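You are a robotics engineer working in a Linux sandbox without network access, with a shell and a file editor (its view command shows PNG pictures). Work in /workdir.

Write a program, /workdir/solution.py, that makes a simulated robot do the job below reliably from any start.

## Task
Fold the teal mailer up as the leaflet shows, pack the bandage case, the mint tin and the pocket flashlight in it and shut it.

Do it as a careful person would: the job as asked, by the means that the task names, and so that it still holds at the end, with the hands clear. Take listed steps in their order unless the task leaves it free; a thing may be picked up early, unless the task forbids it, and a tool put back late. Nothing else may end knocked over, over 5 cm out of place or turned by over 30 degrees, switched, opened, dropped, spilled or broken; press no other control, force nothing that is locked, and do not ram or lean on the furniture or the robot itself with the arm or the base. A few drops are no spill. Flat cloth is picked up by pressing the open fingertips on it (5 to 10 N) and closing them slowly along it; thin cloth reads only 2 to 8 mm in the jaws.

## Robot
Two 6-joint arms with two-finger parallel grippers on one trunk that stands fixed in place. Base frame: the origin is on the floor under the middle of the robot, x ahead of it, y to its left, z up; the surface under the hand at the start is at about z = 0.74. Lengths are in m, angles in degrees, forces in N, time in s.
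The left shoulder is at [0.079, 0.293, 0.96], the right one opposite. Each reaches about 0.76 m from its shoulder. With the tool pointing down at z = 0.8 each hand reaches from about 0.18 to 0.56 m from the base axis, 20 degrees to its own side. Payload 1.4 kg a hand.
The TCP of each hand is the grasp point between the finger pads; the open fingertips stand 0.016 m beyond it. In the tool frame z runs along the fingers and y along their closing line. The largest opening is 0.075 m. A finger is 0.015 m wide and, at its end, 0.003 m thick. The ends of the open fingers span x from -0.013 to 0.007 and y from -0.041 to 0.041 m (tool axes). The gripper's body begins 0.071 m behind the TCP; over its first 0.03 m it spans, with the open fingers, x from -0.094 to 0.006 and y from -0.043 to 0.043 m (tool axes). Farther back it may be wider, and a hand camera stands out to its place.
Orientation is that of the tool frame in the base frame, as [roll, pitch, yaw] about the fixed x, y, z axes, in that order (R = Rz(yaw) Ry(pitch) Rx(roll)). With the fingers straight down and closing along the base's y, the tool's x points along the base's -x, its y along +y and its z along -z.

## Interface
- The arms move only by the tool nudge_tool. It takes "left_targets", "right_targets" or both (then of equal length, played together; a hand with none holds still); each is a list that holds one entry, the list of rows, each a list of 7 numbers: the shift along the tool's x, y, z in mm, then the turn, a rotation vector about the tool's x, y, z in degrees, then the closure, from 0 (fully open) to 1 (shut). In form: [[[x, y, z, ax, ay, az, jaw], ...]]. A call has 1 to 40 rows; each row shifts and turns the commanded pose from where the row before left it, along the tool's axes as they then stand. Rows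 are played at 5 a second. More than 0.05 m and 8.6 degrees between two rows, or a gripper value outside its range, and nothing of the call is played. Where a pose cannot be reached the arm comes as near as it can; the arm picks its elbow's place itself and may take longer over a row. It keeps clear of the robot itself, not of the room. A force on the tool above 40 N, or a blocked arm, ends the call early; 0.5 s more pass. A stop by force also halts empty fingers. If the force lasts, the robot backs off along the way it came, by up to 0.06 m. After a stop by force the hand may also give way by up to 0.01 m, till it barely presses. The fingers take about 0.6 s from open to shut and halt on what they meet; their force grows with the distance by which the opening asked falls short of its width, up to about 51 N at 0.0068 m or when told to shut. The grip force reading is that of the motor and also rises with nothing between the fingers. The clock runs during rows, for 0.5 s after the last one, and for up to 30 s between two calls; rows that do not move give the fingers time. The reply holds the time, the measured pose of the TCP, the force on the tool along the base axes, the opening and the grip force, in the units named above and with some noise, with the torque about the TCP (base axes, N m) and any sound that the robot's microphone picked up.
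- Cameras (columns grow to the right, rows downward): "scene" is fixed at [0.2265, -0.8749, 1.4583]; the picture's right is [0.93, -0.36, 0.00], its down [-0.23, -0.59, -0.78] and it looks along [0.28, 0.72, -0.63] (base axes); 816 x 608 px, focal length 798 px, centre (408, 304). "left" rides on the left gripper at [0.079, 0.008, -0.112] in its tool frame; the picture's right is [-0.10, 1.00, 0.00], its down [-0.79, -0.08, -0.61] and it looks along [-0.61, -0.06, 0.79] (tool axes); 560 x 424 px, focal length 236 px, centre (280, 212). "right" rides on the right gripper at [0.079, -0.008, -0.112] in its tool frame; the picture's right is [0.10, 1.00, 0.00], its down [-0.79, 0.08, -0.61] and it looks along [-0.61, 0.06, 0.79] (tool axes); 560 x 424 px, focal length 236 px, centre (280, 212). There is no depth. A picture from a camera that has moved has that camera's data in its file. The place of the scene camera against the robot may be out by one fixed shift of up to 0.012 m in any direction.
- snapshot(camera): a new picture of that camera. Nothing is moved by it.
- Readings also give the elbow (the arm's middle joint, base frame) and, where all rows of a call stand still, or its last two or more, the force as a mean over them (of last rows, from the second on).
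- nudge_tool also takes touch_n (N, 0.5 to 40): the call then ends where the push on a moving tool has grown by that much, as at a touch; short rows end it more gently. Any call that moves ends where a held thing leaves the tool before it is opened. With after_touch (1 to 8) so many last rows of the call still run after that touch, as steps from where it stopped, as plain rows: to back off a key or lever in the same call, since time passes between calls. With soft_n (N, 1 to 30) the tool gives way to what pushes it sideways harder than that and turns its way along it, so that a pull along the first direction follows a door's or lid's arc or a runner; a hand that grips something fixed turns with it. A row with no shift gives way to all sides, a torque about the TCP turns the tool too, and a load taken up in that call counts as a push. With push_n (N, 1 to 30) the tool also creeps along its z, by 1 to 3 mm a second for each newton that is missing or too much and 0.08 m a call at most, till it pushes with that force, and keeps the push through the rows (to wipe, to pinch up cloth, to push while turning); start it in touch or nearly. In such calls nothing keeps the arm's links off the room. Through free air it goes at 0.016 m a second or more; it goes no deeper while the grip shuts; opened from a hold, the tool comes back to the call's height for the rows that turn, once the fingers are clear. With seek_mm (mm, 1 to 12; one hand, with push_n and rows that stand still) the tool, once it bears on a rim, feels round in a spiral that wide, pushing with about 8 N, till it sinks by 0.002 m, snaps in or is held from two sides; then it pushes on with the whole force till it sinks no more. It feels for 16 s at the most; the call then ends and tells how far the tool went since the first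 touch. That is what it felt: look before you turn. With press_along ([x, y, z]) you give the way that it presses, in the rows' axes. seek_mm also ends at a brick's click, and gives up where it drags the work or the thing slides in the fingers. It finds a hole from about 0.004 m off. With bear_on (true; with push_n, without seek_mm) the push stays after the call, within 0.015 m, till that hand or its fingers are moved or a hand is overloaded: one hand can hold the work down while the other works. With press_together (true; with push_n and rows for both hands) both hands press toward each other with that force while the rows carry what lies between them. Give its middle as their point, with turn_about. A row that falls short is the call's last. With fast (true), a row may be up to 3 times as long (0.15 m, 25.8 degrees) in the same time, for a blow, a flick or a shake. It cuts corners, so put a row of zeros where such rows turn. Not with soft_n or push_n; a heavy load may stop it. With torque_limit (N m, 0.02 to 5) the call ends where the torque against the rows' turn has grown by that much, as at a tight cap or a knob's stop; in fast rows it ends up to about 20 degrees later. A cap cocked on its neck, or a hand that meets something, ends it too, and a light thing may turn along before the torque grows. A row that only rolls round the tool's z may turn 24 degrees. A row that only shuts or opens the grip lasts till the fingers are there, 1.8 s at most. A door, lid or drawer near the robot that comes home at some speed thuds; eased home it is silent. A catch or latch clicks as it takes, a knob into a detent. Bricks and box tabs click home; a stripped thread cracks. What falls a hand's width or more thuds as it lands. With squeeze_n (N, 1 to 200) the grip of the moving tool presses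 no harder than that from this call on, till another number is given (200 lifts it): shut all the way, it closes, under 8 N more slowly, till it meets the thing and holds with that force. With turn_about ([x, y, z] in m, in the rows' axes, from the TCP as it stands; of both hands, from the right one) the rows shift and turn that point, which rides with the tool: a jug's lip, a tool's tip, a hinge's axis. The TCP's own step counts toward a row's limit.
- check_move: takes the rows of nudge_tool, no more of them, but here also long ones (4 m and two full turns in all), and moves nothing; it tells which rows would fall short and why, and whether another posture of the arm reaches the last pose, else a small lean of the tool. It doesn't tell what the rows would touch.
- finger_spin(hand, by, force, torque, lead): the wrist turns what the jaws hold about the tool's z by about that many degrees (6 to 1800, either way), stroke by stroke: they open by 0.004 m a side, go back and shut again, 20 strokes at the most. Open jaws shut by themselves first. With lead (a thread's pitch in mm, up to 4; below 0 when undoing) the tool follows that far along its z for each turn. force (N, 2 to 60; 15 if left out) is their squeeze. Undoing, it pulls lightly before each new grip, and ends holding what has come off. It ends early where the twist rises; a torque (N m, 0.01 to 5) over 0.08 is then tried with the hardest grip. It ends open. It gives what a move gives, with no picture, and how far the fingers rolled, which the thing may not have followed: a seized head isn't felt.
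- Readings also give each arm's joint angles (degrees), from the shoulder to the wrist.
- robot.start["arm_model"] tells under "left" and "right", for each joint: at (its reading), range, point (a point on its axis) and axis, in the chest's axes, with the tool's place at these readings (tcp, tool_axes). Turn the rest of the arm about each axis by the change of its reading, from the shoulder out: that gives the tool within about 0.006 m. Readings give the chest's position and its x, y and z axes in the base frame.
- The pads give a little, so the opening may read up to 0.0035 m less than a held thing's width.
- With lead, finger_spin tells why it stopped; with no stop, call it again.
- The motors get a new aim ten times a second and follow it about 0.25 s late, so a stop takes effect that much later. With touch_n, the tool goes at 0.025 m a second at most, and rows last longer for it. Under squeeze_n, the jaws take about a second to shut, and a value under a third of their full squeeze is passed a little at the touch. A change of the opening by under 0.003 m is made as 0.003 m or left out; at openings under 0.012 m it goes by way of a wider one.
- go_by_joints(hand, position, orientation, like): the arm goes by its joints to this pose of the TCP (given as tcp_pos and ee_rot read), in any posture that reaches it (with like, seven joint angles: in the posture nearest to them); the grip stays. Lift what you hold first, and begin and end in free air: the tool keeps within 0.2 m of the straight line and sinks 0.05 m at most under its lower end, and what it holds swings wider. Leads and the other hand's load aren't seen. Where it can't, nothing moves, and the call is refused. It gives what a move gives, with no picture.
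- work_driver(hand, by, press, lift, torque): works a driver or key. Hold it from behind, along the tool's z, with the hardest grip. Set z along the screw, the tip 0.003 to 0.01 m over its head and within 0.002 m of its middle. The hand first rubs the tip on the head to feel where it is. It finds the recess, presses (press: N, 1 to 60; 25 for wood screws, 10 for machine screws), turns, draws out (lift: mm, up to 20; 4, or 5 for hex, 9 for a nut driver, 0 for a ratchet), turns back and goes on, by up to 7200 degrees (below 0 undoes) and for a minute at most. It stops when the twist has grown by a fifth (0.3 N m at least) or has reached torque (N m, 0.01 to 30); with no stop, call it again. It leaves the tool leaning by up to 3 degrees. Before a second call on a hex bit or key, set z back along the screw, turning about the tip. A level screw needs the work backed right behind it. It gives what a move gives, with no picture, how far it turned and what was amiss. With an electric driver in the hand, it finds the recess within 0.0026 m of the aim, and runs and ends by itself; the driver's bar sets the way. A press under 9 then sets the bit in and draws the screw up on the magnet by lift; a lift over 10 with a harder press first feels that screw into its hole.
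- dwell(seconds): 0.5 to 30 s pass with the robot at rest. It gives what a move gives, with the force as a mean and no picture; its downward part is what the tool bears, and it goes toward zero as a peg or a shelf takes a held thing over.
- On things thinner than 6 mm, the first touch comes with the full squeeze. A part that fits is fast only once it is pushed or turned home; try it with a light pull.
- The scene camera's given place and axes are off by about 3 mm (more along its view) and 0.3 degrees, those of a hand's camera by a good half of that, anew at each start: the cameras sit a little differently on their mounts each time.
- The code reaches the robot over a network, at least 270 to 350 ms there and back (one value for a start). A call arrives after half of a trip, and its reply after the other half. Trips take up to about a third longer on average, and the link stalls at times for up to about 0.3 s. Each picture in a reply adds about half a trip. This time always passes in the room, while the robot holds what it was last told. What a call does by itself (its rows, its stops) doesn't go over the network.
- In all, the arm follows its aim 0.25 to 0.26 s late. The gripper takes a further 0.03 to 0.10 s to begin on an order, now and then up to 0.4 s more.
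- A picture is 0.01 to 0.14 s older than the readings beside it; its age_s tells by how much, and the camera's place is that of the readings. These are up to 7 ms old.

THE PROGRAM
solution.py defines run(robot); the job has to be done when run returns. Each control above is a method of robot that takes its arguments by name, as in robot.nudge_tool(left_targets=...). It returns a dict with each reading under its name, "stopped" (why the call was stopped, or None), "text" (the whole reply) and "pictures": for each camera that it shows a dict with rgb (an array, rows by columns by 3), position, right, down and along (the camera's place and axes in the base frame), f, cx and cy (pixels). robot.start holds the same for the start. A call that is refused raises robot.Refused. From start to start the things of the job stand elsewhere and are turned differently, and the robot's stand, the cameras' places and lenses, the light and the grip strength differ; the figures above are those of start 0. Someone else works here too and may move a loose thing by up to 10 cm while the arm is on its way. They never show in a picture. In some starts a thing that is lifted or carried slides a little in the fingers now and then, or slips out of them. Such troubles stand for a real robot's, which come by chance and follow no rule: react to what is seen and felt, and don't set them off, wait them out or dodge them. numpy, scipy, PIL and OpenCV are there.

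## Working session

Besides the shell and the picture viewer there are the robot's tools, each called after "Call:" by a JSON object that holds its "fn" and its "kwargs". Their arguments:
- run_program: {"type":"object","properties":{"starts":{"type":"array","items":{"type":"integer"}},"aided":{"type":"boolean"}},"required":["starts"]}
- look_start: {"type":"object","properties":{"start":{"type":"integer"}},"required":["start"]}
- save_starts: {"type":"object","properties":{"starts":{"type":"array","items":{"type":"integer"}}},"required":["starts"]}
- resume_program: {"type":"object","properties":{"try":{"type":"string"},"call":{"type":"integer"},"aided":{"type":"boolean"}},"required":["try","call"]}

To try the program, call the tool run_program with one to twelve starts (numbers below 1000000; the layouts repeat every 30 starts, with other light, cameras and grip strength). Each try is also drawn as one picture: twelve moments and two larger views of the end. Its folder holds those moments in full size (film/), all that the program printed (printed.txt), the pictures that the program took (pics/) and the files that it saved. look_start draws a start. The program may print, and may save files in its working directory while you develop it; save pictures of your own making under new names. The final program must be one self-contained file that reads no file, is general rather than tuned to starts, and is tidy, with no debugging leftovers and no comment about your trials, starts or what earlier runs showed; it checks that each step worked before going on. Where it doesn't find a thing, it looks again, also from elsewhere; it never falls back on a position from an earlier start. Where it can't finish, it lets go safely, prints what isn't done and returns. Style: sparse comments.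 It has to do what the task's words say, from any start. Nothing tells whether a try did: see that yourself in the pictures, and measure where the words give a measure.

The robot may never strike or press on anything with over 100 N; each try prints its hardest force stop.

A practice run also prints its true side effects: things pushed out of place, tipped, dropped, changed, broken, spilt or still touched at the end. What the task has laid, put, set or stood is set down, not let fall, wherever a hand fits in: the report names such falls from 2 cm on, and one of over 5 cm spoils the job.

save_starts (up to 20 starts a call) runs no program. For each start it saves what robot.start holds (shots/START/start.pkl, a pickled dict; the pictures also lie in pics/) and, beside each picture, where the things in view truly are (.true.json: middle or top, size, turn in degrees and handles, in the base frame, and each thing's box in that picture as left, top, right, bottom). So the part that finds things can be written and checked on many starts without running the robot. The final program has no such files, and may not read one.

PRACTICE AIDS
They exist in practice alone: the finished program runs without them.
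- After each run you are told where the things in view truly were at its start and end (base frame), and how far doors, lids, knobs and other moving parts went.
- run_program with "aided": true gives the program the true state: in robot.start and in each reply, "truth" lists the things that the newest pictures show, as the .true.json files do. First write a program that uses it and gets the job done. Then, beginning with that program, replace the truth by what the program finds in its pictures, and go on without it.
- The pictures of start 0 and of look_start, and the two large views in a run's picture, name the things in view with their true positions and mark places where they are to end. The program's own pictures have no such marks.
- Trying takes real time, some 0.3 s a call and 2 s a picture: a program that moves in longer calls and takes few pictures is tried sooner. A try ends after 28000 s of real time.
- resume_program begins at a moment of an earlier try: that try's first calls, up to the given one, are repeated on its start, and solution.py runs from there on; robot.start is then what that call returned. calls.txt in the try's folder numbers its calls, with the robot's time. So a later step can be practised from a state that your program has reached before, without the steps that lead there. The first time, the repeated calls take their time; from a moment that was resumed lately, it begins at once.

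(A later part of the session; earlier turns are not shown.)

```bash
cd /workdir; cat src/e_items.py src/f_job.py src/dbg.py
```

```text
SLOTS={'mint tin':-50,'bandage case':7,'pocket flashlight':57}
FINGER=np.array([(6,0,16),(-4,2.5,16),(-25,6,-8),(6,6,-8),(-50,13,-30),(6,13,-30),(-94,21,-52),(-44,24,-60),(6,24,-60)])
BODY=np.vstack([grid((-94,-44,6),(-43,0,43),(-95,-71)),grid((-80,-10),(-32,32),(-200,-140)),grid((40,76,100),(-18,18),(-133,-109))])
def hand_points(goal):
    finger=FINGER+V(0,(1-goal.jaw)*37.5,0);return np.vstack([BODY,finger,finger*V(1,-1,1)])@goal.R.T+goal.p
def nearest(A,B): return np.linalg.norm(A[:,None]-B,axis=-1).min(initial=999)
def level(a): return V(*ray(a),0)
def item_points(item,pose): return posed(border(rectangle(ITEMS[item][1]/2,ITEMS[item][2]/2,ITEM_HEIGHT),14)[0],pose)
class Grip:
    """A hold on an item: the fingers lean along it by tilt and across it by slant; turn is from its long side."""
    def __init__(s,turn,tilt,slant=0): s.turn,s.tilt,s.slant=turn,tilt,slant
    def at(s,pose,up=0,jaw=1,press=0,slant=None):
        ahead=level(pose[2]+s.turn);slant=s.slant if slant is None else slant
        along=(ahead*sind(s.tilt)-UP*cosd(s.tilt))*cosd(slant)+np.cross(UP,ahead)*sind(slant)
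        return aim(posed((0,0,up),pose)-6*ahead,along,ahead,jaw,F=-press*UP)
class Packer(Folder):
    """Finding, moving and packing the items."""
    def leaflet_gap(s,X):
        Q=(X-posed((0,0,0),s.leaflet))@Rz(s.leaflet[2]);x,y,z=np.moveaxis(Q,-1,0)
        d=np.stack([-x,x-424,z*cosd(60)-y*sind(60),y-160])
        return (np.linalg.norm(np.maximum(d,0),axis=0)+np.minimum(d.max(0),0)).min(-1)
    def room(s,h,goal,item=None):
        """The least of a goal's margins: to the joints' limits, the robot, the table, the leaflet, the box and the items."""
        P=hand_points(goal)
        card=card_points(s.angles());things=[posed(card[card[:,2]>8],s.box())]+[item_points(*other) for other in s.items.items() if other[0]!=item]
        return min(2*s.margin(h,goal)-4,np.minimum(np.maximum(P[:,0]-166,P[:,2]-872),P[:,0]-130).min(),P[:len(BODY),2].min()-TABLE-8,s.leaflet_gap(P)-20,nearest(P,np.vstack(things))-14)
    def hand_for(s,item): return 'left' if s.items[item][1]>s.box()[1] else 'right'
    def best_grip(s,h,item,packing):
        pose=s.items[item];turns=(0,180) if packing or ITEMS[item][1]>62 else (0,90,180,270)
        grips=[Grip(turn,tilt,slant) for turn in turns for tilt in((26,) if packing else(-25,-10,10,26,42)) for slant in(0,-12,12)]
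        def score(grip):
            room=min(s.room(h,grip.at(pose,up,0),item) for up in(0,105 if packing else 55))
            return min(room,20)-abs(grip.slant)/2-abs(grip.tilt-15)/10-grip.turn%180/30 if room>0 else -99
        score,grip=max(((score(grip),grip) for grip in grips),key=lambda pair:pair[0])
        return grip if score>-99 else None
    def spot_items(s,views,names):
        """Note where the views show the items; returns those that none shows well."""
        missing=[]
        for item in names:
            pose,score=find_item(views,item);s.log('  item',item,pose,float(score),s.item_error(item,pose))
            if score>.72: s.items[item]=pose
            else: missing.append(item)
        return missing
    def lookout(s,h,x=300,y=290,yaw=0): return Goal((x,-y*SIDE[h],TABLE+240),Rz(yaw*SIDE[h])@DOWN,1)
    def hunt(s,names):
        """Look for items from one place after another."""
        for place in((300,290,0),(330,380,25),(330,200,-35),(270,420,-20),(400,300,0),(300,130,0),(260,330,60)):
            if not names: return
            s.move({h:[s.goal(h).slack().but(UP*max(0,TABLE+200-s.goal(h).p[2])),s.lookout(h,*place)] for h in HANDS},step=45)
            names=s.spot_items(s.look(*CAMERAS),names)
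        if names: raise Trouble('cannot find the '+' or the '.join(names))
    def travel(s,h,goal,height,**options):
        now=s.goal(h).slack();top=TABLE+height
        s.move({h:[now.but(UP*max(0,top-now.tip()[2])),goal.but(UP*max(0,top-goal.tip()[2])),goal]},step=40,**options)
    def sight(s,h,item,hover):
        """Bring the hand over an item and look again until it lies where it is expected."""
        for _ in range(4):
            before=s.items[item];s.travel(h,hover(),120);views=s.look(h);pose,score=find_item(views,item);s.log('  sight',item,pose,float(score),s.item_error(item,pose))
            if score<.55: s.hunt([item]);continue
            pose[2]=before[2]+wrap(pose[2]-before[2],180);s.items[item]=pose
            if norm(pose-before)<22: return
        raise Trouble(f'cannot get a good look at the {item}')
    def pick(s,h,item,packing):
        def hover():
            s.grip=s.best_grip(h,item,packing)
            if s.grip is None: raise Trouble(f'no grip on the {item}')
            return s.grip.at(s.items[item],55,0)
        s.sight(h,item,hover);grip,pose=s.grip,s.items[item];width=ITEMS[item][1 if grip.turn%180 else 2];jaw=max(0,1-(width+26)/75)
        s.move({h:[grip.at(pose,25,jaw)]});s.settle(h,2.5);s.move({h:[grip.at(pose,6,jaw),grip.at(pose,0,jaw,2)]},step=10,hold=1);s.log('  down',grip.__dict__,s.lag(h),s.force(h))
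        if s.lag(h)[2]<-11: raise Trouble(f'a finger stands on the {item}')
        s.move({h:[grip.at(pose,0,1-width/75,1),grip.at(pose)]},hold=2,squeeze_n=22)
        if not 12<s.opening(h)<width+8: raise Trouble(f'missed the {item}')
        s.move({h:[grip.at(pose,12),grip.at(pose,28)]},step=12,carrying=True);s.log('  picked',s.opening(h),s.lag(h),s.item_error(item,pose))
        return grip
    def set_back(s,h,item,grip):
        """If the hand still holds the item, return it to where it lay."""
        if s.goal(h).jaw==1 and s.opening(h)>12: s.travel(h,grip.at(s.items[item],40),105);s.put(h,item,grip,s.items[item])
    def put(s,h,item,grip,pose,slant=None,floor=0):
        def P(up,jaw=1,press=0): return grip.at(pose,floor+up,jaw,press,slant)
        width=s.opening(h)
        if width<12: raise Trouble(f'lost the {item}')
        s.move({h:[P(24)]},step=20);s.settle(h,2,3);s.move({h:[P(8),P(0,press=3)]},step=8,hold=1);s.log('  put',s.lag(h),s.force(h),s.opening(h))
        if s.lag(h)[2]<-34: raise Trouble(f'the {item} caught on something')
        jaw=1-(width+9)/75;s.move({h:[P(0,jaw,1),P(0,jaw),P(0,jaw),P(20,jaw)]},step=10);s.move({h:[P(110,jaw)]});s.items[item]=V(*pose)
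    def pull(s,h,item):
        """Draw an item that is out of reach nearer with the fingertips."""
        base=s.chain[h].points[0]
        def P(up,tilt,roll,back=0,F=(0,0,0)):
            ahead=level(heading(s.items[item][:2]-base[:2]));plate=ahead*cosd(tilt)+UP*sind(tilt)
            plate=plate*cosd(roll)+np.cross(UP,ahead)*sind(roll)
            return aim(posed((0,0,ITEM_HEIGHT+up),s.items[item])-ahead*(back+6),ahead*sind(tilt)-UP*cosd(tilt),plate,F=F)
        def stance():
            for option in grid(range(10,76,5),(0,-60,60,-90,90)):
                if min(s.room(h,P(up,*option),item) for up in(-4,30))>2: return option
            raise Trouble(f'cannot reach the {item}')
        s.sight(h,item,lambda:P(30,*stance(),back=25).but(jaw=0));option=stance();ahead=unit(V(*s.items[item][:2]-base[:2],0))
        back=np.clip(norm(s.items[item][:2]-base[:2])-430,-120,170);F=-5*UP-2.5*ahead*np.sign(back);s.log('  pull',option,back)
        s.move({h:[P(25,*option),P(12,*option)]});s.settle(h,2.5)
        s.move({h:[P(0,*option),P(0,*option,F=-5*UP),P(0,*option,5*np.sign(back),F),P(0,*option,back,F),P(0,*option,back),P(50,*option,back)]},step=12)
        s.items[item]=s.items[item]-V(*ahead[:2]*back,0)
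    def free_spot(s,h,item,busy):
        spots=grid(np.arange(340,560,15),np.arange(150,545,15)*-SIDE[h],[TABLE]);out=spots-s.chain[h].points[0]
        gaps=[np.linalg.norm(spots[:,None]-busy,axis=-1).min(1)-25-ITEMS[item][1]/2,s.leaflet_gap(spots[:,None])-110,490-np.hypot(*out[:,:2].T)]
        gaps+=[np.hypot(*(spots[:,:2]-pose[:2]).T)-100 for other,pose in s.items.items() if other!=item]
        i=(np.minimum(np.min(gaps,0),10)-np.hypot(*(spots[:,:2]-s.items[item][:2]).T)/25).argmax()
        return V(*spots[i,:2],heading(out[i]))
    def shift(s,item,busy):
        """Move an item to a free place where it is easy to pick up."""
        h=s.hand_for(item)
        if s.best_grip(h,item,False) is None: s.pull(h,item);s.sight(h,item,lambda:Grip(0,26).at((*s.items[item][:2],0),70,0));return
        grip=s.pick(h,item,False);spot=s.free_spot(h,item,busy)-V(0,0,grip.turn);s.log('  spot',spot)
        try: s.move({h:[grip.at(spot,30)]},step=25,carrying=True);s.put(h,item,grip,spot)
        except Trouble: s.set_back(h,item,grip);raise
    def see_inside(s,h,item):
        """Note the item as packed if the hand's camera shows it on the box's floor."""
        view=s.look(h)[0]
        for hull in view.blobs(item):
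            p=(view.ground(hull[:,0].mean(0),14)-posed((0,0,0),s.box()))@Rz(s.box()[2]);s.log('  inside',p,cv2.contourArea(hull))
            if cv2.contourArea(hull)>150 and(abs(p[:2])<(90,55)).all(): s.packed.add(item);s.items.pop(item,None)
        return item in s.packed
    def look_inside(s,item):
        for h in HANDS:
            s.park();s.travel(h,s.at(h,(35,-20,125),lean(20),jaw=0),125)
            if s.see_inside(h,item): return True
    def pack(s,item):
        h=s.hand_for(item);grip=s.pick(h,item,True);slant=9*np.sign(-SLOTS[item])*(abs(SLOTS[item])>30)
        def slot(x=SLOTS[item],y=2): return V(*posed((x,y,0),s.box())[:2],s.box()[2]+90-grip.turn)
        way=[grip.at(s.items[item],105),grip.at(slot(235*SIDE[h],-15),105,slant=0),grip.at(slot(y=-8),100,slant=slant)]
        try:
            s.move({h:way},step=25,carrying=True);s.glance(h);s.move({h:[grip.at(slot(),80,slant=slant)]},carrying=True)
            s.put(h,item,grip,slot(),slant,CARD)
        except Trouble: s.set_back(h,item,grip);raise
        if not s.see_inside(h,item): raise Trouble(f'the {item} is not in the box')
FOOTPRINT=np.c_[np.vstack([edge[0][::3] for edge in EDGES.values()]),np.zeros(sum(len(edge[0][::3]) for edge in EDGES.values()))]
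SIDE_WORK=np.array([(x*side,y,z) for side in(-1,1) for x,y,z in((245,92,0),(262,178,70),(205,178,70),(338,5,0),(355,100,70),(295,5,0),(205,92,0))])
FRONT_WORK=np.array([(35,-170,0),(35,-215,0)])
PRESS_POINTS={'left outer':[(-140,0)],'right outer':[(140,0)],'front':[(0,-100),(60,-100),(-60,-100)],'lid':[(0,180)],
    **{f'{h} {name}':[(side*x,y)] for h,side in SIDE.items() for name,x,y in(('back ear',125,95),('front ear',125,-95),('wing',120,195))}}
class Job(Packer):
    def survey(s):
        """Find the blank, the leaflet and the items."""
        s.items={};s.packed=set();start=s.x.copy(),s.P.copy()
        for place in((300,290,0),(330,200,25),(300,380,-10),(260,330,60)):
            s.x,s.P=(part.copy() for part in start);s.move({h:[s.lookout(h,*place)] for h in HANDS},step=45);views=[s.view(name) for name in CAMERAS]
            pose,scores=seek(views,'card',blank_shape(),(420,0,0),(260,320,180),(20,20,8));s.doubt('box',(8,8,3),pose);s.log('blank',pose,scores*100)
            if scores.max()<.4: continue
            s.refine(views,(30,20,12,8,5,3,3))
            s.leaflet,scores=seek(views,'print',leaflet_shape(),(720,-200,-90),(324,324,50),(12,12,5));s.log('leaflet',s.leaflet,scores*100);s.show(views)
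            if scores.max()>.4 and s.stray(views)<.1: break
        else: raise Trouble('cannot find the mailer and its leaflet')
        s.edge=table_edge(views);missing=s.spot_items(views,list(ITEMS));s.locate_leaflet();s.hunt(missing)
    def locate_leaflet(s):
        middle=posed((140,40,0),s.leaflet);h='left' if middle[1]>0 else 'right';tip=V(350,-150*SIDE[h],TABLE+230);ahead=level(heading(middle-tip))
        s.move({h:[aim(tip,ahead*.6-UP,ahead,0)]},step=45)
        fits=[seek([view],'print',leaflet_shape(),s.leaflet,(96,96,16),(8,8,4)) for view in s.look('scene',h)]
        s.leaflet=max(fits,key=lambda fit:fit[1][0])[0];s.log('leaflet',*[x for fit in fits for x in(fit[0],fit[1]*100)])
    def choose_poses(s):
        """Where the front wall is folded and where the rest: near the middle, but clear of the leaflet."""
        def best(poses,ideal,shape):
            return min(poses,key=lambda p:norm((p-ideal)*V(1,1,5))+8*max(0,26-s.leaflet_gap(posed(shape,p))))
        x=max(420,s.edge+153);s.front_pose=best(grid([x],range(0,151,10),range(-96,-73,2)),V(x,0,-90),FOOTPRINT)
        s.side_pose=best(grid(range(355,386,10),range(0,111,10),(-94,-90,-86)),V(385,0,-90),np.vstack([FOOTPRINT,SIDE_WORK]));s.log('poses',s.edge,s.front_pose,s.side_pose)
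    def route(s,start,target):
        """Poses from start to target, bowed so that the blank keeps off the leaflet and within reach."""
        shift=V(*(target-start)[:2],wrap(target[2]-start[2]));u=np.linspace(0,1,max(5,int(abs(shift[2])/7)))[:,None]
        def cost(route):
            gaps=np.array([s.leaflet_gap(posed(FOOTPRINT,pose)) for pose in route])
            return np.sum(np.maximum(0,24-gaps)**2+np.maximum(0,abs(route[:,0]-400)-60)**2/9)/len(route)
        routes=[(start+shift*u+V(*bow,0)*np.sin(np.pi*u),norm(bow)) for bow in grid(range(-120,61,20),range(-60,121,20))]
        return min(routes,key=lambda pair:cost(pair[0])+pair[1]/8)[0]
    def press_point(s,h,tip,F=(0,0,0)):
        out=tip-s.chain[h].points[0];tilt=np.interp(norm(out[:2]),(430,570),(0,.65))
        return aim(tip,level(heading(out))*tilt+V(0,.17*SIDE[h],-1),level(20*SIDE[h]),F=F)
    def stroke(s,route):
        """Both hands press on the blank and slide it along a part of a route."""
        panels=frames(s.angles());points=[(*p,CARD) for name,spots in PRESS_POINTS.items() for p in spots if panels[name][0][2,2]>cosd(12)]
        tracks=np.array([posed(points,pose) for pose in route]).swapaxes(0,1)
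        def margin(pair):
            left,right=tracks[list(pair)];reach=max(np.hypot(*(t-s.chain[h].points[0])[:,:2].T).max() for h,t in zip(HANDS,(left,right)))
            return min((left-right)[:,1].min()-170,min(left[:,0].min(),right[:,0].min())-s.edge-25,570-reach,40)+10*(pair==(0,1))
        pair=max(np.ndindex(len(points),len(points)),key=margin);s.log('  stroke',pair,margin(pair),route[0],route[-1]);tracks=dict(zip(HANDS,tracks[list(pair)]))
        before=s.box();s.move({h:[s.goal(h).but(UP*max(0,TABLE+110-s.goal(h).p[2])),s.press_point(h,t[0]+UP*90)] for h,t in tracks.items()},step=45);s.look(*HANDS)
        if norm(s.box()-before)>15: return
        s.move({h:[s.press_point(h,t[0]+UP*up) for up in(20,10,4,0)]+[s.press_point(h,t[0],-5*UP)] for h,t in tracks.items()},step=20)
        s.move({h:[s.press_point(h,tip,3.3*v/(norm(v)+.5)-5*UP) for tip,v in zip(t,np.gradient(t,axis=0))] for h,t in tracks.items()},step=15,turn=4)
        s.log('  slid',*[s.lag(h) for h in HANDS]);s.move({h:[s.press_point(h,t[-1]+UP*up) for up in(0,20,90)] for h,t in tracks.items()},step=20)
        s.doubt('box',(10,10,4),route[-1]);s.look(*CAMERAS)
    def drag(s,target,tolerance=(7,9,3)):
        for _ in range(14):
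            if (abs(s.off(target))<tolerance).all(): return
            route=s.route(s.box(),target);turn=abs(route[-1,2]-route[0,2])
            s.stroke(route[:int(np.ceil(len(route)/np.ceil(turn/45+.01)))])
        raise Trouble('cannot slide the blank into place')
    def busy(s):
        """Points of the table that the blank or the fingers will pass over."""
        poses=[*s.route(s.box(),s.front_pose),*s.route(s.front_pose,s.side_pose)]
        wings=[(side*155+70*cosd(a),61+70*sind(a),0) for side in(-1,1) for a in range(0,360,30)]
        places=[posed(FOOTPRINT[::2],pose) for pose in poses]+[posed(FRONT_WORK,s.front_pose),posed(np.vstack([SIDE_WORK[SIDE_WORK[:,2]==0],wings]),s.side_pose)]
        return np.vstack(places)
    def in_the_way(s,item,busy):
        return nearest(item_points(item,s.items[item])*V(1,1,0),busy*V(1,1,0))<20 or s.best_grip(s.hand_for(item),item,True) is None
    def withdraw(s):
        """The working hand leaves first, then the one that holds the card down."""
        for h in sorted(HANDS,key=lambda h:h in s.held):
            try: s.back_off(h)
            except Trouble: continue
    def achieve(s,what,step,done,creases=(),tries=3):
        """Do a step, look at the result, and do it again until it shows."""
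        for _ in range(tries):
            if done(): return
            s.check(what)
            try: step()
            except Trouble as trouble: s.log('TROUBLE',str(trouble)[:50],s.ang());s.withdraw()
            s.park();s.views=s.look(*CAMERAS,creases=creases)
        if not done(): raise Trouble(f'could not {what}')
    def clear_table(s):
        busy=s.busy()
        for item in sorted(ITEMS,key=lambda item:s.items[item][0]):
            def step():
                try: s.shift(item,busy)
                except Trouble: s.withdraw();s.hunt([item]);raise
            s.achieve(f'move the {item} aside',step,lambda:not s.in_the_way(item,busy),tries=5)
    def fold_at(s,pose,creases,step,least,watch=(),tries=4):
        def placed_step(): s.drag(pose,(12,14,5) if pose is s.front_pose else (22,22,7));step()
        s.achieve(f'fold the {creases[0]}',placed_step,lambda:sum(map(s.angle,creases))>least,(*creases,*watch),tries)
    def erect(s):
        s.drag(s.side_pose,(22,22,7));s.check('erect');s.close_sides();s.park();s.look(*CAMERAS)
    def pack_item(s,item):
        def step():
            try: s.pack(item)
            except Trouble:
                s.withdraw()
                if not s.look_inside(item): s.hunt([item])
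        s.achieve(f'pack the {item}',step,lambda:item in s.packed,tries=5)
    def steps(s):
        yield 'find the things',s.survey
        yield 'choose a place to work',s.choose_poses
        yield 'clear the place',s.clear_table
        yield 'place the blank',lambda:s.achieve('place the blank',lambda:s.drag(s.front_pose),lambda:(abs(s.off(s.front_pose))<(7,9,3)).all())
        yield 'fold the front wall',lambda:s.fold_at(s.front_pose,['front'],s.fold_front,85,[h+' front ear' for h in HANDS])
        yield 'shift the blank',lambda:s.achieve('shift the blank',lambda:s.drag(s.side_pose),lambda:(abs(s.off(s.side_pose))<(7,9,3)).all())
        for h in HANDS: yield f'fold the {h} front ear',lambda:s.fold_at(s.side_pose,[h+' front ear'],lambda:s.fold_front_ear(h),72)
        for h in HANDS: yield f'fold the {h} back ear',lambda:s.fold_at(s.side_pose,[h+' back ear'],lambda:s.fold_back_ear(h),72)
        for h in HANDS: yield f'curl the {h} side',lambda:s.fold_at(s.side_pose,[h+' inner',h+' top'],lambda:s.curl_side(h),11)
        yield 'close the sides',s.erect
        for item in SLOTS: yield f'pack the {item}',lambda:s.pack_item(item)
        for h in HANDS: yield f'fold the {h} wing',lambda:s.achieve(f'fold the {h} wing',lambda:s.fold_wing(h),lambda:s.angle(h+' wing')>75,(h+' wing',))
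        yield 'fold the tuck',lambda:s.achieve('fold the tuck',lambda:s.crease_tuck('left'),lambda:s.angle('tuck')>45,('lid','tuck'))
        yield 'shut the lid',lambda:s.achieve('shut the lid',lambda:s.shut_lid('left'),lambda:s.angle('lid')>80,('lid','tuck'),tries=1)
def run(robot):
    job=Job(robot);steps=job.steps()
    for name,step in steps:
        try: step()
        except Trouble as trouble:
            job.withdraw();print(f'Stopped: {trouble}. Not done:',', '.join([name]+[later for later,_ in steps]));return
    print('The mailer is folded, packed and shut.')
import pickle,inspect
class Debug:
    """mixin: logs, truth comparison, checkpoints"""
    T=None
    def __init__(s,robot,ck=None):
        s.calls=0;s.T={};s.fresh={};s.told={};s.said={};s.warned=-1;s.file=open('log.txt','a')
        if ck: s.__dict__.update(pickle.load(open(ck,'rb')));s.robot=robot;s.last=robot.start;s.truth(robot.start)
        else: s.truth(robot.start);super().__init__(robot)
    def truth(s,r):
        if r.get('truth') is not None: s.fresh={t['name'].replace('teal mailer ',''):t for t in r['truth']};s.T.update(s.fresh)
    def log(s,*a): print(*['('+','.join(f'{v:.0f}' for v in x.ravel())+')' if isinstance(x,np.ndarray) else float(f'{x:.3g}') if isinstance(x,float) else x for x in a],file=s.file,flush=True)
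    def call(s,control,**kw):
        r=super().call(control,**kw);s.calls+=1;s.truth(r)
        if r.get('stopped'): s.log('STOP',s.calls,r['stopped'][11:75])
        for k,v in r.items():
            if 'left_tcp_pos' in r and k not in('stopped','text','time_s','truth','pictures','arm_model','taken','stops so far') and not k.startswith(('left_','right_','chest','stopped')) and 'joints allow' not in k: s.log('EXTRA',s.calls,k[:60],str(v)[:160])
        return r
    def log_limit(s,h,q,g):
        c=s.chain[h]
        if (c.margin(q)<1 or q[2]<27) and s.warned!=s.calls: s.warned=s.calls;s.log('LIMIT',s.calls,h,q,g.tip())
    def ang(s):
        ab=lambda n:''.join(w[0] for w in n.split()).upper()
        m=s.T.get('teal mailer')
        if not m: return ''
        new={ab(n):t['now'] for n,t in sorted(s.fresh.items()) if 'now' in t and abs(t['now']-s.told.get(ab(n),0))>(.7 if ab(n)=='FW' and 75<t['now']<100 else 2.5)};s.told.update(new)
        e=V(m['centre'][0]*1000,m['centre'][1]*1000,m['yaw'])-s.box();e[2]=wrap(e[2])
        return "| T{:+.0f},{:+.0f},{:+.0f}".format(*e)+(f" t{m['tilt']}" if m['tilt'] else '')+''.join(f" {k}={v:.0f}" for k,v in new.items())
    def tab(s,h):
        g=lambda n:s.T.get(f'{h} {n}',{}).get('now',0);o,t,i=g('outer wall'),g('wall top'),g('inner wall')
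        p=V(103.2,1.25)+71.1*ray(o)+6.8*ray(o+t)+72.9*ray(o+t+i)
        return f'tab {p[0]:.1f},{p[1]:.1f} o{o:.1f} t{t:.0f} g{s.opening(h):.1f}/{s.last[h+"_gripper_force"]:.0f} F'+','.join(f'{v:.0f}' for v in s.force(h)@Rz(s.box()[2])*V(SIDE[h],1,1))+f" FW{s.T.get('front wall',{}).get('now',0):.0f} BW{s.T.get('back wall',{}).get('now',0):.0f}"
    def show(s,views):
        tag=inspect.stack()[2].function;ims=[]
        for v in views:
            im=np.clip(v.image*130,0,255).astype(np.uint8)
            for u in outline(v,s.from_box(v,s.x),s.angles())[2]: cv2.circle(im,tuple(np.round(u*8).astype(int).tolist()),8,(255,0,0),-1,cv2.LINE_AA,3)
            ims.append(cv2.resize(im,None,fx=424/v.h,fy=424/v.h))
        cv2.imwrite(f'v{s.calls:03d}_{tag}.png',np.hstack(ims)[...,::-1])
        ab=lambda n:''.join(w[0] for w in n.split()) if ' ' in n else n
        new={k:v for k,v in s.angles().items() if abs(v-s.said.get(k,0))>2.5};s.said.update(new)
        s.log('look',s.calls,tag,f'{s.stray(views)*100:.1f}%',s.box(),' '.join(f'{ab(k)}={v:.0f}' for k,v in new.items()),s.ang())
    def check(s,name):
        d={k:v for k,v in s.__dict__.items() if k not in('robot','file','last') and not callable(v)}
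        pickle.dump(d,open(f'ck_{s.calls:03d}.pkl','wb'));s.log('CK',s.calls,name,f"{s.last['time_s']:.0f}s")
    def item_error(s,item,pose):
        t=s.fresh.get(item)
        if t is None or pose is None: return ''
        e=V(t['centre'][0]*1000,t['centre'][1]*1000,t['yaw'])-pose;e[2]=wrap(e[2],180)
        return 'T{:+.0f},{:+.0f},{:+.0f} z{:.0f}'.format(*e,t['centre'][2]*1000-748)+(f" tilt{t['tilt']}" if t['tilt'] else '')
    def peek(s,*names):
        if not getattr(s,'peeking',0): return
        views=[s.view(n) for n in names];ims=[cv2.resize(np.clip(v.image*130,0,255).astype(np.uint8),None,fx=424/v.h,fy=424/v.h) for v in views]
        cv2.imwrite(f'p{s.calls:03d}.png',np.hstack(ims)[...,::-1]);s.log('peek',s.calls,*[x for h in names if h in HANDS for x in(s.tip_in_box(h),s.force(h),s.opening(h))],s.ang())
```

```bash
cd /workdir; cat src/b_vis.py; cat tmp/rs tmp/rx tmp/sum tmp/lg tmp/ed.py; cat solution.py
```

```text
ITEMS={'bandage case':(358,85,52),'mint tin':(136,60,42),'pocket flashlight':(47,76,28)}
ITEM_HEIGHT=16
def white_level(picture):
    pixels=np.asarray(picture['rgb'],float).reshape(-1,3);light=pixels.mean(1)
    plain=(light>70)&(np.ptp(pixels,axis=1)<.3*light)
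    return np.median(pixels[plain],0) if plain.sum()>500 else np.full(3,135.)
class View:
    """A picture with its camera; R and p are the camera's best known pose."""
    def __init__(s,name,picture,white):
        s.name=name;s.f=picture['f'];s.centre=V(picture['cx'],picture['cy'])-.5
        s.p=s.p0=np.array(picture['position'])*1000
        s.R=s.R0=Rotation.from_matrix(np.stack([picture['right'],picture['down'],picture['along']],1)).as_matrix()
        s.image=(np.asarray(picture['rgb'])/white).astype(np.float32);r,g,b=np.moveaxis(s.image,2,0)
        s.light=s.image.mean(2);s.chroma=(g+b)/2-r;s.h,s.w=s.light.shape
        s.teal=2*(np.minimum(g,b)-r-np.maximum(0,g-b-.05))/(g+b+.15)
        s.clear=np.clip((s.light-.4)/.25,0,1);s.maps={}
    def project(s,X,pose=None):
        R,p=pose or (s.R,s.p);Y=(X-p)@R
        return Y[...,:2]/np.maximum(Y[...,2:],1e-3)*s.f+s.centre,Y[...,2]
    def ground(s,pixel,height):
        d=s.R@V(*(pixel-s.centre)/s.f,1);return s.p+d*(TABLE+height-s.p[2])/min(d[2],-1e-3)
    def blobs(s,item):
        hue,saturation,value=np.moveaxis(cv2.cvtColor(cv2.GaussianBlur(s.image,(0,0),.6),cv2.COLOR_RGB2HSV),2,0)
        mask=np.uint8((abs(wrap(hue-ITEMS[item][0]))<16)&(saturation>.33)&(value>.25))
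        mask=cv2.morphologyEx(mask,cv2.MORPH_CLOSE,np.ones((5,5),np.uint8))
        return [cv2.convexHull(c) for c in cv2.findContours(mask,cv2.RETR_EXTERNAL,cv2.CHAIN_APPROX_NONE)[0] if cv2.contourArea(c)>30]
    def evidence(s,kind):
        """Per pixel: 1 where the kind's colour shows, -1 where it doesn't, 0 where the dark robot may hide it."""
        if kind not in s.maps:
            if kind in ITEMS:
                shows=np.zeros((s.h,s.w),np.float32)
                for hull in s.blobs(kind): cv2.fillConvexPoly(shows,hull,1)
            else: shows=np.clip((s.teal-{'card':.16,'print':.06}[kind])/.14,0,1)
            s.maps[kind]=np.pad(cv2.GaussianBlur(shows-(1-shows)*s.clear,(0,0),1.2),1)
        return s.maps[kind]
    def sample(s,kind,X):
        pixel=np.clip(s.project(X)[0]+1,0,(s.w+1,s.h+1)).astype(np.float32)
        return cv2.remap(s.evidence(kind),pixel,None,cv2.INTER_LINEAR)
def seek(views,kind,shape,centre,span,step,rounds=3,pull=0):
    """The pose on the table at which a shape's weighted points fit the views best, and the score per view."""
    points,weights=shape;best,span,step=V(*centre),V(*span),V(*step)
    for _ in range(rounds):
        xs,ys,yaws=(b+np.arange(-round(r/d),round(r/d)+1)*d for b,r,d in zip(best,span,step))
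        shifts=grid(xs,ys,[0]);away=pull*np.hypot(*(shifts[:,:2]-centre[:2]).T);top=-np.inf
        for yaw in yaws:
            X=posed(points,(0,0,yaw))+shifts[:,None];scores=np.array([v.sample(kind,X)@weights for v in views])
            total=scores.sum(0)-away-2*pull*abs(yaw-centre[2]);i=total.argmax()
            if total[i]>top: top,best,each=total[i],V(*shifts[i,:2],yaw),scores[:,i]
        span,step=step,step/3
    return best,each
def weighted(inside,outside=()):
    weights=[np.full(len(part),sign/len(part)) for part,sign in((inside,1),(outside,-1)) if len(part)]
    return np.vstack([inside,*outside]),np.concatenate(weights)/len(weights)
def blank_shape():
    """Points on the flat blank, and points of the table close around it."""
    inside=card_points(dict.fromkeys(CREASES,0),40);around=grid(np.arange(-288,289,24),np.arange(-168,361,24),[0])
    gaps=np.linalg.norm(around[:,None,:2]-np.vstack([*(edge[0] for edge in EDGES.values()),inside[:,:2]]),axis=-1).min(1)
    return weighted(inside,around[(gaps>22)&(gaps<50)])
def item_shape(item):
    _,length,width=ITEMS[item]
    rims=[border(rectangle(length/2-d,width/2-d,z),8)[0] for d,z in((1.5,1),(1.5,ITEM_HEIGHT-1),(8,8))]
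    return weighted(np.vstack(rims),border(rectangle(length/2+20,width/2+20,8),14)[0])
def find_item(views,item):
    """The item's pose and a score up to 1, from the view that shows it best."""
    found=None,0
    for view in views:
        for hull in sorted(view.blobs(item),key=cv2.contourArea)[-4:]:
            p=view.ground(hull[:,0].mean(0),10)
            if not(100<p[0]<900 and abs(p[1])<750): continue
            pose,score=seek([view],item,item_shape(item),(*p[:2],0),(30,30,90),(3,3,6),2)
            if score[0]>found[1]: found=pose,score[0]
    return found
def on_leaflet(u,v):
    """Points of the leaning leaflet; its frame starts at the left foot, X along the foot."""
    P=grid(u,v);return np.c_[P[:,0],P[:,1]*cosd(60),P[:,1]*sind(60)]
def leaflet_shape():
    drawn=[on_leaflet((85,108,131),(33,48,63)),on_leaflet((260,285,310,335,363),(13,41,70)),on_leaflet((58,160,262),(130,150)),on_leaflet((60,160,262,365),(225,))]
    plain=[on_leaflet((15,40,180,205,240,383,408),(15,45,75)),on_leaflet((265,310,355),(88,)),on_leaflet((110,212,340,390),(120,160))]
    return weighted(np.vstack(drawn),np.vstack(plain))
def silhouette(view,pose,angles,scale):
    """Mask of the card as a camera at pose, in the box's frame, sees it, and each panel's seen face."""
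    R,p=pose;mask=np.zeros((round(view.h*scale),round(view.w*scale)),np.uint8);faces={}
    for name,(Q,t) in frames(angles).items():
        z=CARD*((p-t)@Q[:,2]>CARD/2);corners=PANELS[name][3]
        Y=(np.c_[corners,np.full(len(corners),z)]@Q.T+t-p)@R;kept=[]
        for a,b in zip(Y,np.roll(Y,-1,0)):
            if a[2]>=15: kept.append(a)
            if (a[2]>=15)!=(b[2]>=15): kept.append(a+(b-a)*(15-a[2])/(b[2]-a[2]))
        if len(kept)>2:
            Y=np.array(kept);pixels=(Y[:,:2]/Y[:,2:]*view.f+view.centre+.5)*scale-.5
            cv2.fillPoly(mask,[np.round(pixels*8).astype(np.int32)],1,shift=3);faces[name]=Q,t,z
    return mask,faces
def outline(view,pose,angles):
    """Along the card's silhouette: panel names, points of the flat blank, pixels and outward normals."""
    mask,faces=silhouette(view,pose,angles,2);parts=[(np.zeros(0,str),np.zeros((0,3)),np.zeros((0,2)),np.zeros((0,2)))]
    for name,(Q,t,z) in faces.items():
        points,tangents=EDGES[name];flat=np.c_[points,np.full(len(points),z)];X=flat@Q.T+t
        pixels,depth=view.project(X,pose);along=view.project(X+tangents@Q.T[:2],pose)[0]-pixels
        normals=along[:,::-1]*V(-1,1)/(np.hypot(*along.T)[:,None]+1e-9)*(1 if z else -1)
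        keep=(depth>25)&(pixels>3).all(1)&(pixels<(view.w-4,view.h-4)).all(1)
        for gap in(1.5,3):
            at=np.round(np.clip((pixels+gap*normals)*2+.5,0,V(*mask.shape[::-1])-1)).astype(int);keep&=mask[at[:,1],at[:,0]]==0
        parts.append((np.full(keep.sum(),name),flat[keep],pixels[keep],normals[keep]))
    return [np.concatenate(column) for column in zip(*parts)]
def find_edges(view,pixels,normals,radius):
    """Offsets along the normals to the nearest step from card to background, and where there is one."""
    ds=.5 if radius<8 else 1;offsets=np.arange(-radius-3,radius+3.01,ds);k,j,n=int(3/ds),int(1/ds),len(offsets)
    line=pixels[:,None]+offsets[None,:,None]*normals[:,None]
    teal,chroma,light=(map_coordinates(a,[line[...,1],line[...,0]],order=1,mode='nearest') for a in(view.teal,view.chroma,view.light))
    drop=chroma[:,k-j:n-k-j]-chroma[:,k+j:n-k+j];offsets=offsets[k:-k]
    edge=(teal[:,:-2*k]>.25)&(teal[:,2*k:]<.17)&(light[:,2*k:]>.65*light[:,:-2*k])&(drop>.06)
    edge[:,1:]&=drop[:,1:]>=drop[:,:-1];edge[:,:-1]&=drop[:,:-1]>=drop[:,1:];edge[:,[0,-1]]=False
    rows=np.arange(len(pixels));i=np.where(edge,abs(offsets),1e9).argmin(1);found=edge[rows,i];i=np.clip(i,1,len(offsets)-2)
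    a,b,c=drop[rows,i-1],drop[rows,i],drop[rows,i+1]
    return offsets[i]+ds*np.clip(.5*(a-c)/np.minimum(a-2*b+c,-1e-6),-1,1),found
def table_edge(views,xs=np.arange(226,340,2.)):
    """The x of the table's near edge: the last straight step in colour across the views, if they show one."""
    X=grid(np.arange(-450,451,6.),xs,[TABLE])[:,[1,0,2]].reshape(-1,len(xs),3);steps=[]
    for view in views:
        pixels=view.project(X)[0].astype(np.float32)
        colour,teal=(cv2.remap(cv2.GaussianBlur(a,(0,0),1),pixels,None,cv2.INTER_LINEAR) for a in(view.image,view.teal))
        plain=(colour.mean(2)>.6)&(np.ptp(colour,axis=2)<.15);usable=plain[:,6:]&(abs(teal[:,:-6])<.3)&(colour[:,:-6].mean(2)>0)
        change=np.abs(colour[:,6:]-colour[:,:-6]).max(2)+2*np.abs(np.diff(colour[:,6:]-colour[:,:-6],axis=2)).max(2)
        steps.append(np.where(usable,change>.09,np.nan))
    steps=np.concatenate(steps);share=np.nansum(steps,0)/(np.isfinite(steps).sum(0)+15)
    return xs[np.flatnonzero(share>.55).max(initial=0)]+2
#!/bin/bash
# [PRE='python stmts on s'] rs run call first [last]  -> solution.py that resumes; rs alone -> whole run
cd /workdir; python3 tmp/build.py
if [ -z "$1" ]; then a="Dev(robot)";b="${2:+None,'$2'}"; else d=$(ls -d /workdir/runs/$1*|tail -1); a="Dev(robot,'$d/ck_$(printf %03d $2).pkl')";b="'$3'${4:+,'$4'}"; fi
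printf "import sys; sys.path.insert(0,'/workdir/dev')\nfrom sol import *\ndef run(robot):\n    s=$a\n    ${PRE:-pass}\n    s.go($b)\n" > solution.py
#!/bin/bash
# rx run call 'python stmts on s' -> solution.py that resumes and runs the statements
cd /workdir; python3 tmp/build.py; d=$(ls -d /workdir/runs/$1*|tail -1)
cat > solution.py <<F
import sys,traceback; sys.path.insert(0,'/workdir/dev')
from sol import *
def run(robot):
    s=Dev(robot,'$d/ck_$(printf %03d $2).pkl')
    try:
        $3
    except Exception: s.log(traceback.format_exc()[-400:])
    s.check('END')
F
#!/bin/bash
for d in $(ls -d /workdir/runs/*|tail -${1:-1}); do echo "#### $(basename $d)"; awk '/^==/{st=$0; sub(/ cpu.*/,"",st); pr=0} /^CK/{ if($0 !~ /END|GAVE/){k=$3" "$4" "$5" "$6" "$7; sub(/ [0-9]+s.*/,"",k); if(k==last && k !~ /move the/) print "  again: "$0; last=k} } /TROUBLE|^STOP|GAVE UP|END|Error|Traceback|^could|^cannot|short|out of reach/{ if(!pr){print st; pr=1}; print "  " substr($0,1,150)}' $d/log.txt; done
#!/bin/bash
d=$(ls -d /workdir/runs/${2:-}*|tail -1); cat $d/log.txt | cut -c1-260 | sed -E '/settle/d' | sed -E "$1"
def sub(p,a,b,n=1):
    t=open(p).read();assert a in t,a;open(p,'w').write(t.replace(a,b) if n==0 else t.replace(a,b,n))
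def between(p,a,b,new):
    t=open(p).read();i=t.index(a);j=t.index(b,i);open(p,'w').write(t[:i]+new+t[j:])
A,B,C,D,E,F=['/workdir/src/'+n+'.py' for n in('a_geo','b_vis','c_bot','d_fold','e_items','f_job')]
import sys; sys.path.insert(0,'/workdir/dev')
from sol import *
def run(robot):
    s=Dev(robot)
    pass
    s.go()
```

```bash
cd /workdir; cat tmp/final.py tmp/build.py; ls runs | tail -8; d=$(ls -d runs/108_start64); grep -n "" $d/log.txt | cut -c1-200 | sed -n '1,400p' | grep -v follow | head -150
```

```text
"""src/?_*.py -> one tidy file"""
import ast,glob,io,sys,tokenize,re
W=120
HEAD='''"""Fold the teal mailer, pack three things in it and shut it.

Lengths are in mm, angles in degrees, forces in N. In the box's frame X points right, Y toward the lid and Z up.
"""
'''
class Strip(ast.NodeTransformer):
    def visit_Expr(s,n):
        f=getattr(n.value,'func',None)
        if isinstance(f,ast.Attribute) and isinstance(f.value,ast.Name) and f.value.id=='s' and f.attr in('log','check','show','log_limit','peek'): return None
        return s.generic_visit(n)
    def visit_Name(s,n):
        if n.id=='s': n.id='self'
        return n
    def visit_arg(s,n):
        if n.arg=='s': n.arg='self'
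        return n
    def visit_If(s,n):
        s.generic_visit(n);return n if n.body else None
    def visit_ExceptHandler(s,n):
        s.generic_visit(n)
        if n.name and not any(isinstance(x,ast.Name) and x.id==n.name for x in ast.walk(n)): n.name=None
        return n
def toks(text):
    out=[];depth=0;fs=0
    try:
        for t in tokenize.generate_tokens(io.StringIO('('+text+')').readline):
            if t.type==tokenize.FSTRING_START: fs+=1
            if t.type==tokenize.FSTRING_END: fs-=1;continue
            if fs or not t.string: continue
            if t.type==tokenize.OP and t.string in ')]}': depth-=1
            out.append((t.string,t.start[1]-1,depth-1,t.type))
            if t.type==tokenize.OP and t.string in '([{': depth+=1
    except (tokenize.TokenError,SyntaxError): pass
    return [t for t in out if 0<=t[1]<len(text)]
def cuts(text):
    T=[t for t in toks(text) if t[2]==0];words=[t[0] for t in T]
    if 'for' in words:
        i=words.index('for');return [t[1] for t in T[i:] if t[0] in('for','if')]
    lam=False;c=[]
    for t in T:
        if t[0]=='lambda': lam=True
        if t[0]==':': lam=False
        if t[0]==',' and not lam and t[1]+2<len(text): c.append(t[1]+2)
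    if c: return c
    for group in(('if','else'),('or',),('and',),('<','>','<=','>=','!=','=='),('&','|'),('+','-')):
        c=[t[1] for t in T if t[0] in group and t[1]>0 and text[t[1]-1]==' ' and text[t[1]+len(t[0])]==' ']
        if c: return c
    return []
def pairs(text):
    T=toks(text);st=[];out=[]
    for w,i,d,k in T:
        if k==tokenize.OP and d==0 and w in'([{': st.append(i)
        if k==tokenize.OP and d==0 and w in')]}' and st: out.append((st.pop(),i))
    return out
def fill(text,ind):
    if len(text)+ind<=W: return [' '*ind+text]
    c=cuts(text)
    if not c: return split(text,ind)
    parts=[text[a:b].strip() for a,b in zip([0]+c,c+[len(text)])];lines=[];cur=''
    for p in parts:
        if cur and ind+len(cur)+1+len(p)>W: lines.append(cur);cur=p
        else: cur=(cur+' '+p).strip()
    lines.append(cur)
    return [x for l in lines for x in(fill(l,ind) if l.count(' for ')==0 and not l.endswith(',') and l!=text else split(l,ind))]
def split(text,ind):
    if len(text)+ind<=W: return [' '*ind+text]
    P=[(a,b) for a,b in pairs(text) if b-a>1 and a+ind<W and len(text)-b+ind<=W]
    if not P: return [' '*ind+text]
    a,b=max(P,key=lambda p:p[1]-p[0]);inner=text[a+1:b]
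    while inner[0] in'([{' and pairs(inner)==[(0,len(inner)-1)] and len(inner)+ind+4>W: a+=1;b-=1;inner=text[a+1:b]
    return [' '*ind+text[:a+1]]+fill(inner,ind+4)+[' '*ind+text[b:]]
def statement(line):
    text=line.strip();ind=len(line)-len(line.lstrip())
    if len(line)<=W or text.startswith('"""'): return [line]
    m=re.match(r'(return |yield |if |elif |[\w\.\[\]\', ]+ [-+*&]?= )(.*?)(:?)$',text)
    if m and cuts(m[2]) and not text.startswith(('def ','for ')): return [' '*ind+m[1]+'(']+fill(m[2],ind+4)+[' '*ind+')'+m[3]]
    return split(text,ind)
def bare(line):
    m=re.match(r'(\s*(?:return |yield |[\w\.\[\]\', ]+ = ))(\(.*\))$',line)
    if m and pairs(m[2])==[(0,len(m[2])-1)] and len(line)-2<=W and not any(t[0]=='for' and t[2]==0 for t in toks(m[2][1:-1])) and m[2][-2] not in',(' and not m[1].strip(' =').isupper(): return m[1]+m[2][1:-1]
    return line
def build():
    tree=Strip().visit(ast.parse(''.join(open(f).read().rstrip('\n')+'\n' for f in sorted(glob.glob('/workdir/src/?_*.py')))))
    out=HEAD;prev='import'
    for node in tree.body:
        kind='def' if isinstance(node,(ast.FunctionDef,ast.ClassDef)) else 'import' if isinstance(node,(ast.Import,ast.ImportFrom)) else 'const'
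        gap='\n\n' if 'def' in(kind,prev) else '\n' if kind!=prev else ''
        lines=[x for l in ast.unparse(node).split('\n') for x in statement(bare(l))]
        out+=gap+'\n'.join(lines)+'\n';prev=kind
    out=re.sub(r'(def [^\n]*:\n)\n( +def )',r'\1\2',out).replace('import re\n','import re\n\n')
    out=re.sub(r'(?<=\d)e-0(\d)',r'e-\1',out)
    same=ast.dump(ast.Module(ast.parse(out).body[1:],[]))==ast.dump(ast.parse(ast.unparse(tree)))
    assert same,'formatting changed the code'
    return out
if __name__=='__main__':
    out=build();open(sys.argv[1] if len(sys.argv)>1 else '/workdir/solution.py','w').write(out)
    print(out.count('\n'),'lines;',sum(len(l)>W for l in out.split('\n')),'too long')
import glob,sys
src=''.join(open(f).read() for f in sorted(glob.glob('/workdir/src/?_*.py')))
open('/workdir/dev/sol.py','w').write(src+open('/workdir/src/dbg.py').read()+'''
class Dev(Debug,Job):
    def go(s,first=None,last=None):
        import traceback,time
        try:
            for name,step in s.steps():
                if first and first not in name: continue
                first=None;s.log('==',name,s.calls,f'cpu{time.process_time():.0f}');step()
                if last and last in name: break
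            s.check('END');s.log(s.ang())
        except Trouble as e: s.check('GAVE UP');s.log(e,s.ang())
        except Exception: s.log(traceback.format_exc()[-900:])
''')
106_start63
107_start63
108_start106
108_start60
108_start64
108_start66
108_start70
108_start85
1:== find the things 0 cpu1
2:blank (476,142,-38) (49,54,21)
3:leaflet (571,-108,-68) (93,61,18)
4:look 4 go 0.0% (481,139,-36)  | T+0,+2,+0
5:  item bandage case (295,435,86) 0.884 T-1,-0,+1 z0
6:  item mint tin (382,453,-84) 0.786 T-3,-1,+2 z0
7:  item pocket flashlight (291,-439,18) 0.914 T+6,-0,+2 z0
8:look 7 locate_leaflet 0.3% (478,139,-37)  | T+3,+2,+1
9:leaflet (572,-104,-69) (94) (572,-125,-67) (69)
10:== choose a place to work 7 cpu6
11:poses 228.0 (420,80,-82) (365,70,-86)
12:== clear the place 7 cpu6
13:CK 7 move the pocket flashlight aside 10s
14:look 9 sight 0.0% (476,139,-37)  | T+5,+2,+1
15:  sight pocket flashlight (282,-444,18) 0.963 T+15,+5,+2 z0
16:  down {'turn': 0, 'tilt': -10, 'slant': 0} (-0,-0,-3) (2,1,9)
17:  picked 27.8 (-0,2,0) T+15,+5,+1 z23
18:  spot (340,-450,-28)
19:  put (1,0,-3) (-2,-0,6) 27.8
20:look 23 achieve 0.0% (476,137,-37)  | T+5,+4,+1
21:CK 23 move the bandage case aside 38s
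22:look 25 sight 0.0% (476,137,-37)  | T+5,+4,+1
23:  sight bandage case (289,436,86) 0.889 T+5,-1,+1 z0
24:  down {'turn': 0, 'tilt': 42, 'slant': 0} (3,1,-8) (-6,-9,22)
25:  picked 51.4 (1,-1,-1) T+3,+2,+1 z21
26:  spot (460,540,31)
27:  put (-1,-2,-12) (-5,-4,15) 51.4
28:look 40 achieve 0.0% (476,137,-37)  | T+5,+4,+1
29:== place the blank 40 cpu10
30:CK 40 place the blank 71s
31:  stroke (5, 3) 40 (476,137,-37) (435,152,-55)
32:look 43 stroke 0.1% (478,135,-37)  | T+3,+6,+1
33:  slid (-1,-0,-4) (-3,2,-2)
34:look 49 stroke 0.4% (458,135,-45)  | T+4,+5,+1
35:  stroke (0, 3) 40 (458,135,-45) (420,80,-82)
36:look 52 stroke 0.4% (458,134,-45)  | T+4,+6,+1
37:  slid (11,-4,-3) (-1,7,1)
38:  searched 0.0753 0.0 (443,97,-64)
39:look 58 stroke 0.0% (443,97,-64)  | T+4,+7,+1
40:  stroke (0, 1) 50 (443,97,-64) (420,80,-82)
41:look 61 stroke 0.2% (443,98,-64)  | T+4,+6,+1
42:  slid (6,-2,-2) (-7,-1,-1)
43:  searched 0.0281 0.00354 (436,88,-71)
44:look 67 stroke 0.4% (436,88,-71)  | T+4,+6,+0
45:  stroke (0, 1) 50 (436,88,-71) (420,80,-82)
46:look 70 stroke 0.3% (436,88,-72)  | T+4,+6,+1
47:  slid (-1,1,-2) (7,4,2)
48:look 76 stroke 0.4% (428,81,-78)  | T+5,+5,+1
49:  stroke (0, 1) 50 (428,81,-78) (420,80,-82)
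50:look 79 stroke 0.5% (428,81,-78)  | T+5,+5,+1
51:  slid (1,-1,-2) (2,1,1)
52:look 85 stroke 0.3% (424,80,-80)  | T+5,+5,+1
53:look 89 achieve 0.0% (425,80,-80)  | T+4,+5,+1
54:== fold the front wall 89 cpu16
55:CK 89 fold the front 140s
56:look 92 glance 0.0% (426,79,-80)  | T+3,+6,+1
57:  pry 0.4 56.1 (2,-104,2) | T+3,+6,+1
58:  pry 0.52 60.6 (2,-95,2) | T+3,+6,+1
59:  pried 36 59.2 (-2,3,-2) | T+3,+6,+1 FW=35
60:LIMIT 101 left (33,64,53,88,67,-54) (365,68,773)
61:look 106 pry 0.0% (428,78,-80) front=14 | T+2,+7,+1 FW=15
62:CK 106 pried 185s
63:LIMIT 106 right (34,71,27,70,56,-20) (452,57,838)
64:look 110 glance 0.0% (429,77,-80)  | T+3,+10,+1
65:STOP 111 row 1 (left hand): the force on the tool passed its limit at 40 
66:TROUBLE stopped in row 1 (left hand): the force on the too | T+3,+10,+1
67:LIMIT 112 right (34,78,27,64,52,-23) (448,65,764)
68:LIMIT 113 right (32,68,27,71,52,-22) (452,54,857)
69:look 117 achieve 0.1% (429,77,-80)  | T+9,+8,+2
70:CK 117 fold the front 212s
71:CK 117 pried 212s
72:LIMIT 117 right (34,71,26,70,56,-20) (453,55,838)
73:look 121 glance 0.0% (430,76,-80)  | T+10,+12,+2
74:  under (53,72) (-6,6,-3) | T+11,+12,+2 FW=64
75:  flat (53,150) | T+11,+12,+2 FW=148 LFE=-33 RFE=-33
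76:LIMIT 126 right (34,83,27,59,55,-24) (466,78,742)
77:LIMIT 127 right (34,69,26,70,53,-22) (466,78,857)
78:  scan front 93.0 120 1.9870682
79:look 131 achieve 0.0% (441,80,-80) front=124 lfe=-35 rfe=-30 | T+1,+9,+2 FW=88 LFE=-16 RFE=-16
80:== shift the blank 131 cpu20
81:CK 131 shift the blank 265s
82:  stroke (0, 1) 50 (441,80,-80) (365,70,-86)
83:look 134 stroke 0.9% (441,80,-80)  | T+1,+9,+2
84:  slid (6,-0,-1) (-18,-3,-0)
85:look 140 stroke 0.2% (379,72,-82)  | T+1,+8,+2
86:  stroke (0, 1) 50 (379,72,-82) (365,70,-86)
87:look 143 stroke 0.5% (379,72,-82)  | T+1,+8,+2
88:  slid (2,0,-1) (-19,-2,0)
89:look 149 stroke 0.3% (374,72,-83)  | T+1,+8,+2
90:  stroke (0, 1) 50 (374,72,-83) (365,70,-86)
91:look 152 stroke 0.5% (374,72,-83)  | T+1,+8,+2
92:  slid (0,1,-1) (-20,-3,1)
93:look 158 stroke 0.3% (374,72,-83)  | T+1,+8,+1
94:  stroke (0, 1) 50 (374,72,-83) (365,70,-86)
95:look 161 stroke 0.5% (374,72,-83)  | T+1,+8,+1
96:  slid (0,1,-1) (-18,-2,0)
97:look 167 stroke 0.3% (373,72,-83)  | T+1,+8,+1
98:  stroke (0, 1) 50 (373,72,-83) (365,70,-86)
99:look 170 stroke 0.5% (373,72,-83)  | T+1,+8,+1
100:  slid (1,1,-1) (-17,-1,0)
101:look 176 stroke 0.3% (373,72,-83)  | T+1,+8,+1
102:  stroke (0, 1) 50 (373,72,-83) (365,70,-86)
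103:look 179 stroke 0.5% (373,72,-83)  | T+1,+8,+1
104:  slid (1,1,-1) (-17,-2,0)
105:look 185 stroke 0.3% (372,72,-83)  | T+1,+8,+1
106:look 189 achieve 0.1% (372,72,-83)  | T+1,+8,+1
107:CK 189 shift the blank 339s
108:  stroke (0, 1) 50 (372,72,-83) (365,70,-86)
109:look 192 stroke 0.5% (372,72,-83)  | T+1,+8,+1
110:  slid (1,-0,-1) (-15,-3,0)
111:look 198 stroke 0.4% (372,72,-83)  | T+1,+8,+1
112:look 202 achieve 0.1% (372,72,-83)  | T+1,+8,+1
113:== fold the left front ear 202 cpu28
114:CK 202 fold the left front ear 355s
115:look 206 glance 0.0% (372,71,-83)  | T+1,+9,+1
116:  pinched 1.9 | T+1,+9,+1 FW=88 LFE=10
117:  swept 2.2 | T+5,+8,-2 FW=84 LFE=164
118:look 215 achieve 0.0% (376,71,-87) lfe=90 | T+1,+8,+2 FW=88 LFE=92
119:== fold the right front ear 215 cpu29
120:CK 215 fold the right front ear 400s
121:look 219 glance 0.0% (376,71,-87)  | T+1,+8,+2
122:  pinched 1.9 | T+1,+8,+2 FW=88 RFE=10
123:  swept 2.6 | T+8,+10,+8 FW=83 RFE=160
124:look 228 achieve 0.0% (382,72,-81) front=127 rfe=90 | T+1,+8,+1 FW=87 RFE=90
125:== fold the left back ear 228 cpu30
126:CK 228 fold the left back ear 445s
127:look 232 glance 0.0% (382,72,-81)  | T+1,+8,+1
128:  push (-3,1) | T+1,+8,+1
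129:  lift (-1,57) | T+1,+8,+1 LBE=56
130:look 239 glance 0.0% (382,72,-81) lbe=25 | T+1,+8,+1 LBE=25
131:look 242 glance 0.0% (382,72,-81)  | T+1,+8,+1
132:  under (33,65) (1,2,6) | T+1,+8,+1 LBE=66
133:  flat (36,167) | T+1,+8,+1 LBE=172
134:look 252 achieve 0.0% (382,72,-81) lbe=99 | T+1,+8,+1 LBE=97
135:== fold the right back ear 252 cpu31
136:CK 252 fold the right back ear 486s
137:look 256 glance 0.3% (382,72,-81)  | T+1,+8,+1
138:  push (-7,-0) | T+1,+8,+1
139:  lift (-2,63) | T+1,+8,+1 RBE=59
140:look 264 glance 0.4% (382,72,-81) rbe=25 | T+1,+8,+1 RBE=25
141:look 267 glance 0.5% (382,72,-81)  | T+1,+8,+1
142:  under (31,64) (-0,-2,8) | T+1,+8,+1 RBE=64
143:  flat (34,170) | T+1,+8,+1 RBE=172
144:look 277 achieve 0.0% (382,71,-81) rbe=99 | T+1,+9,+1 RBE=98
145:== curl the left side 277 cpu33
146:CK 277 fold the left inner 530s
147:look 281 glance 0.0% (383,71,-81)  | T+0,+9,+1
148:  push (-2,1) | T+0,+9,+1
149:  lift (-2,72) | T+0,+9,+1 LIW=63 LWT=10
150:look 289 glance 0.0% (383,71,-81) front=129 li=28 | T+0,+9,+1 LIW=29 LWT=-1
```

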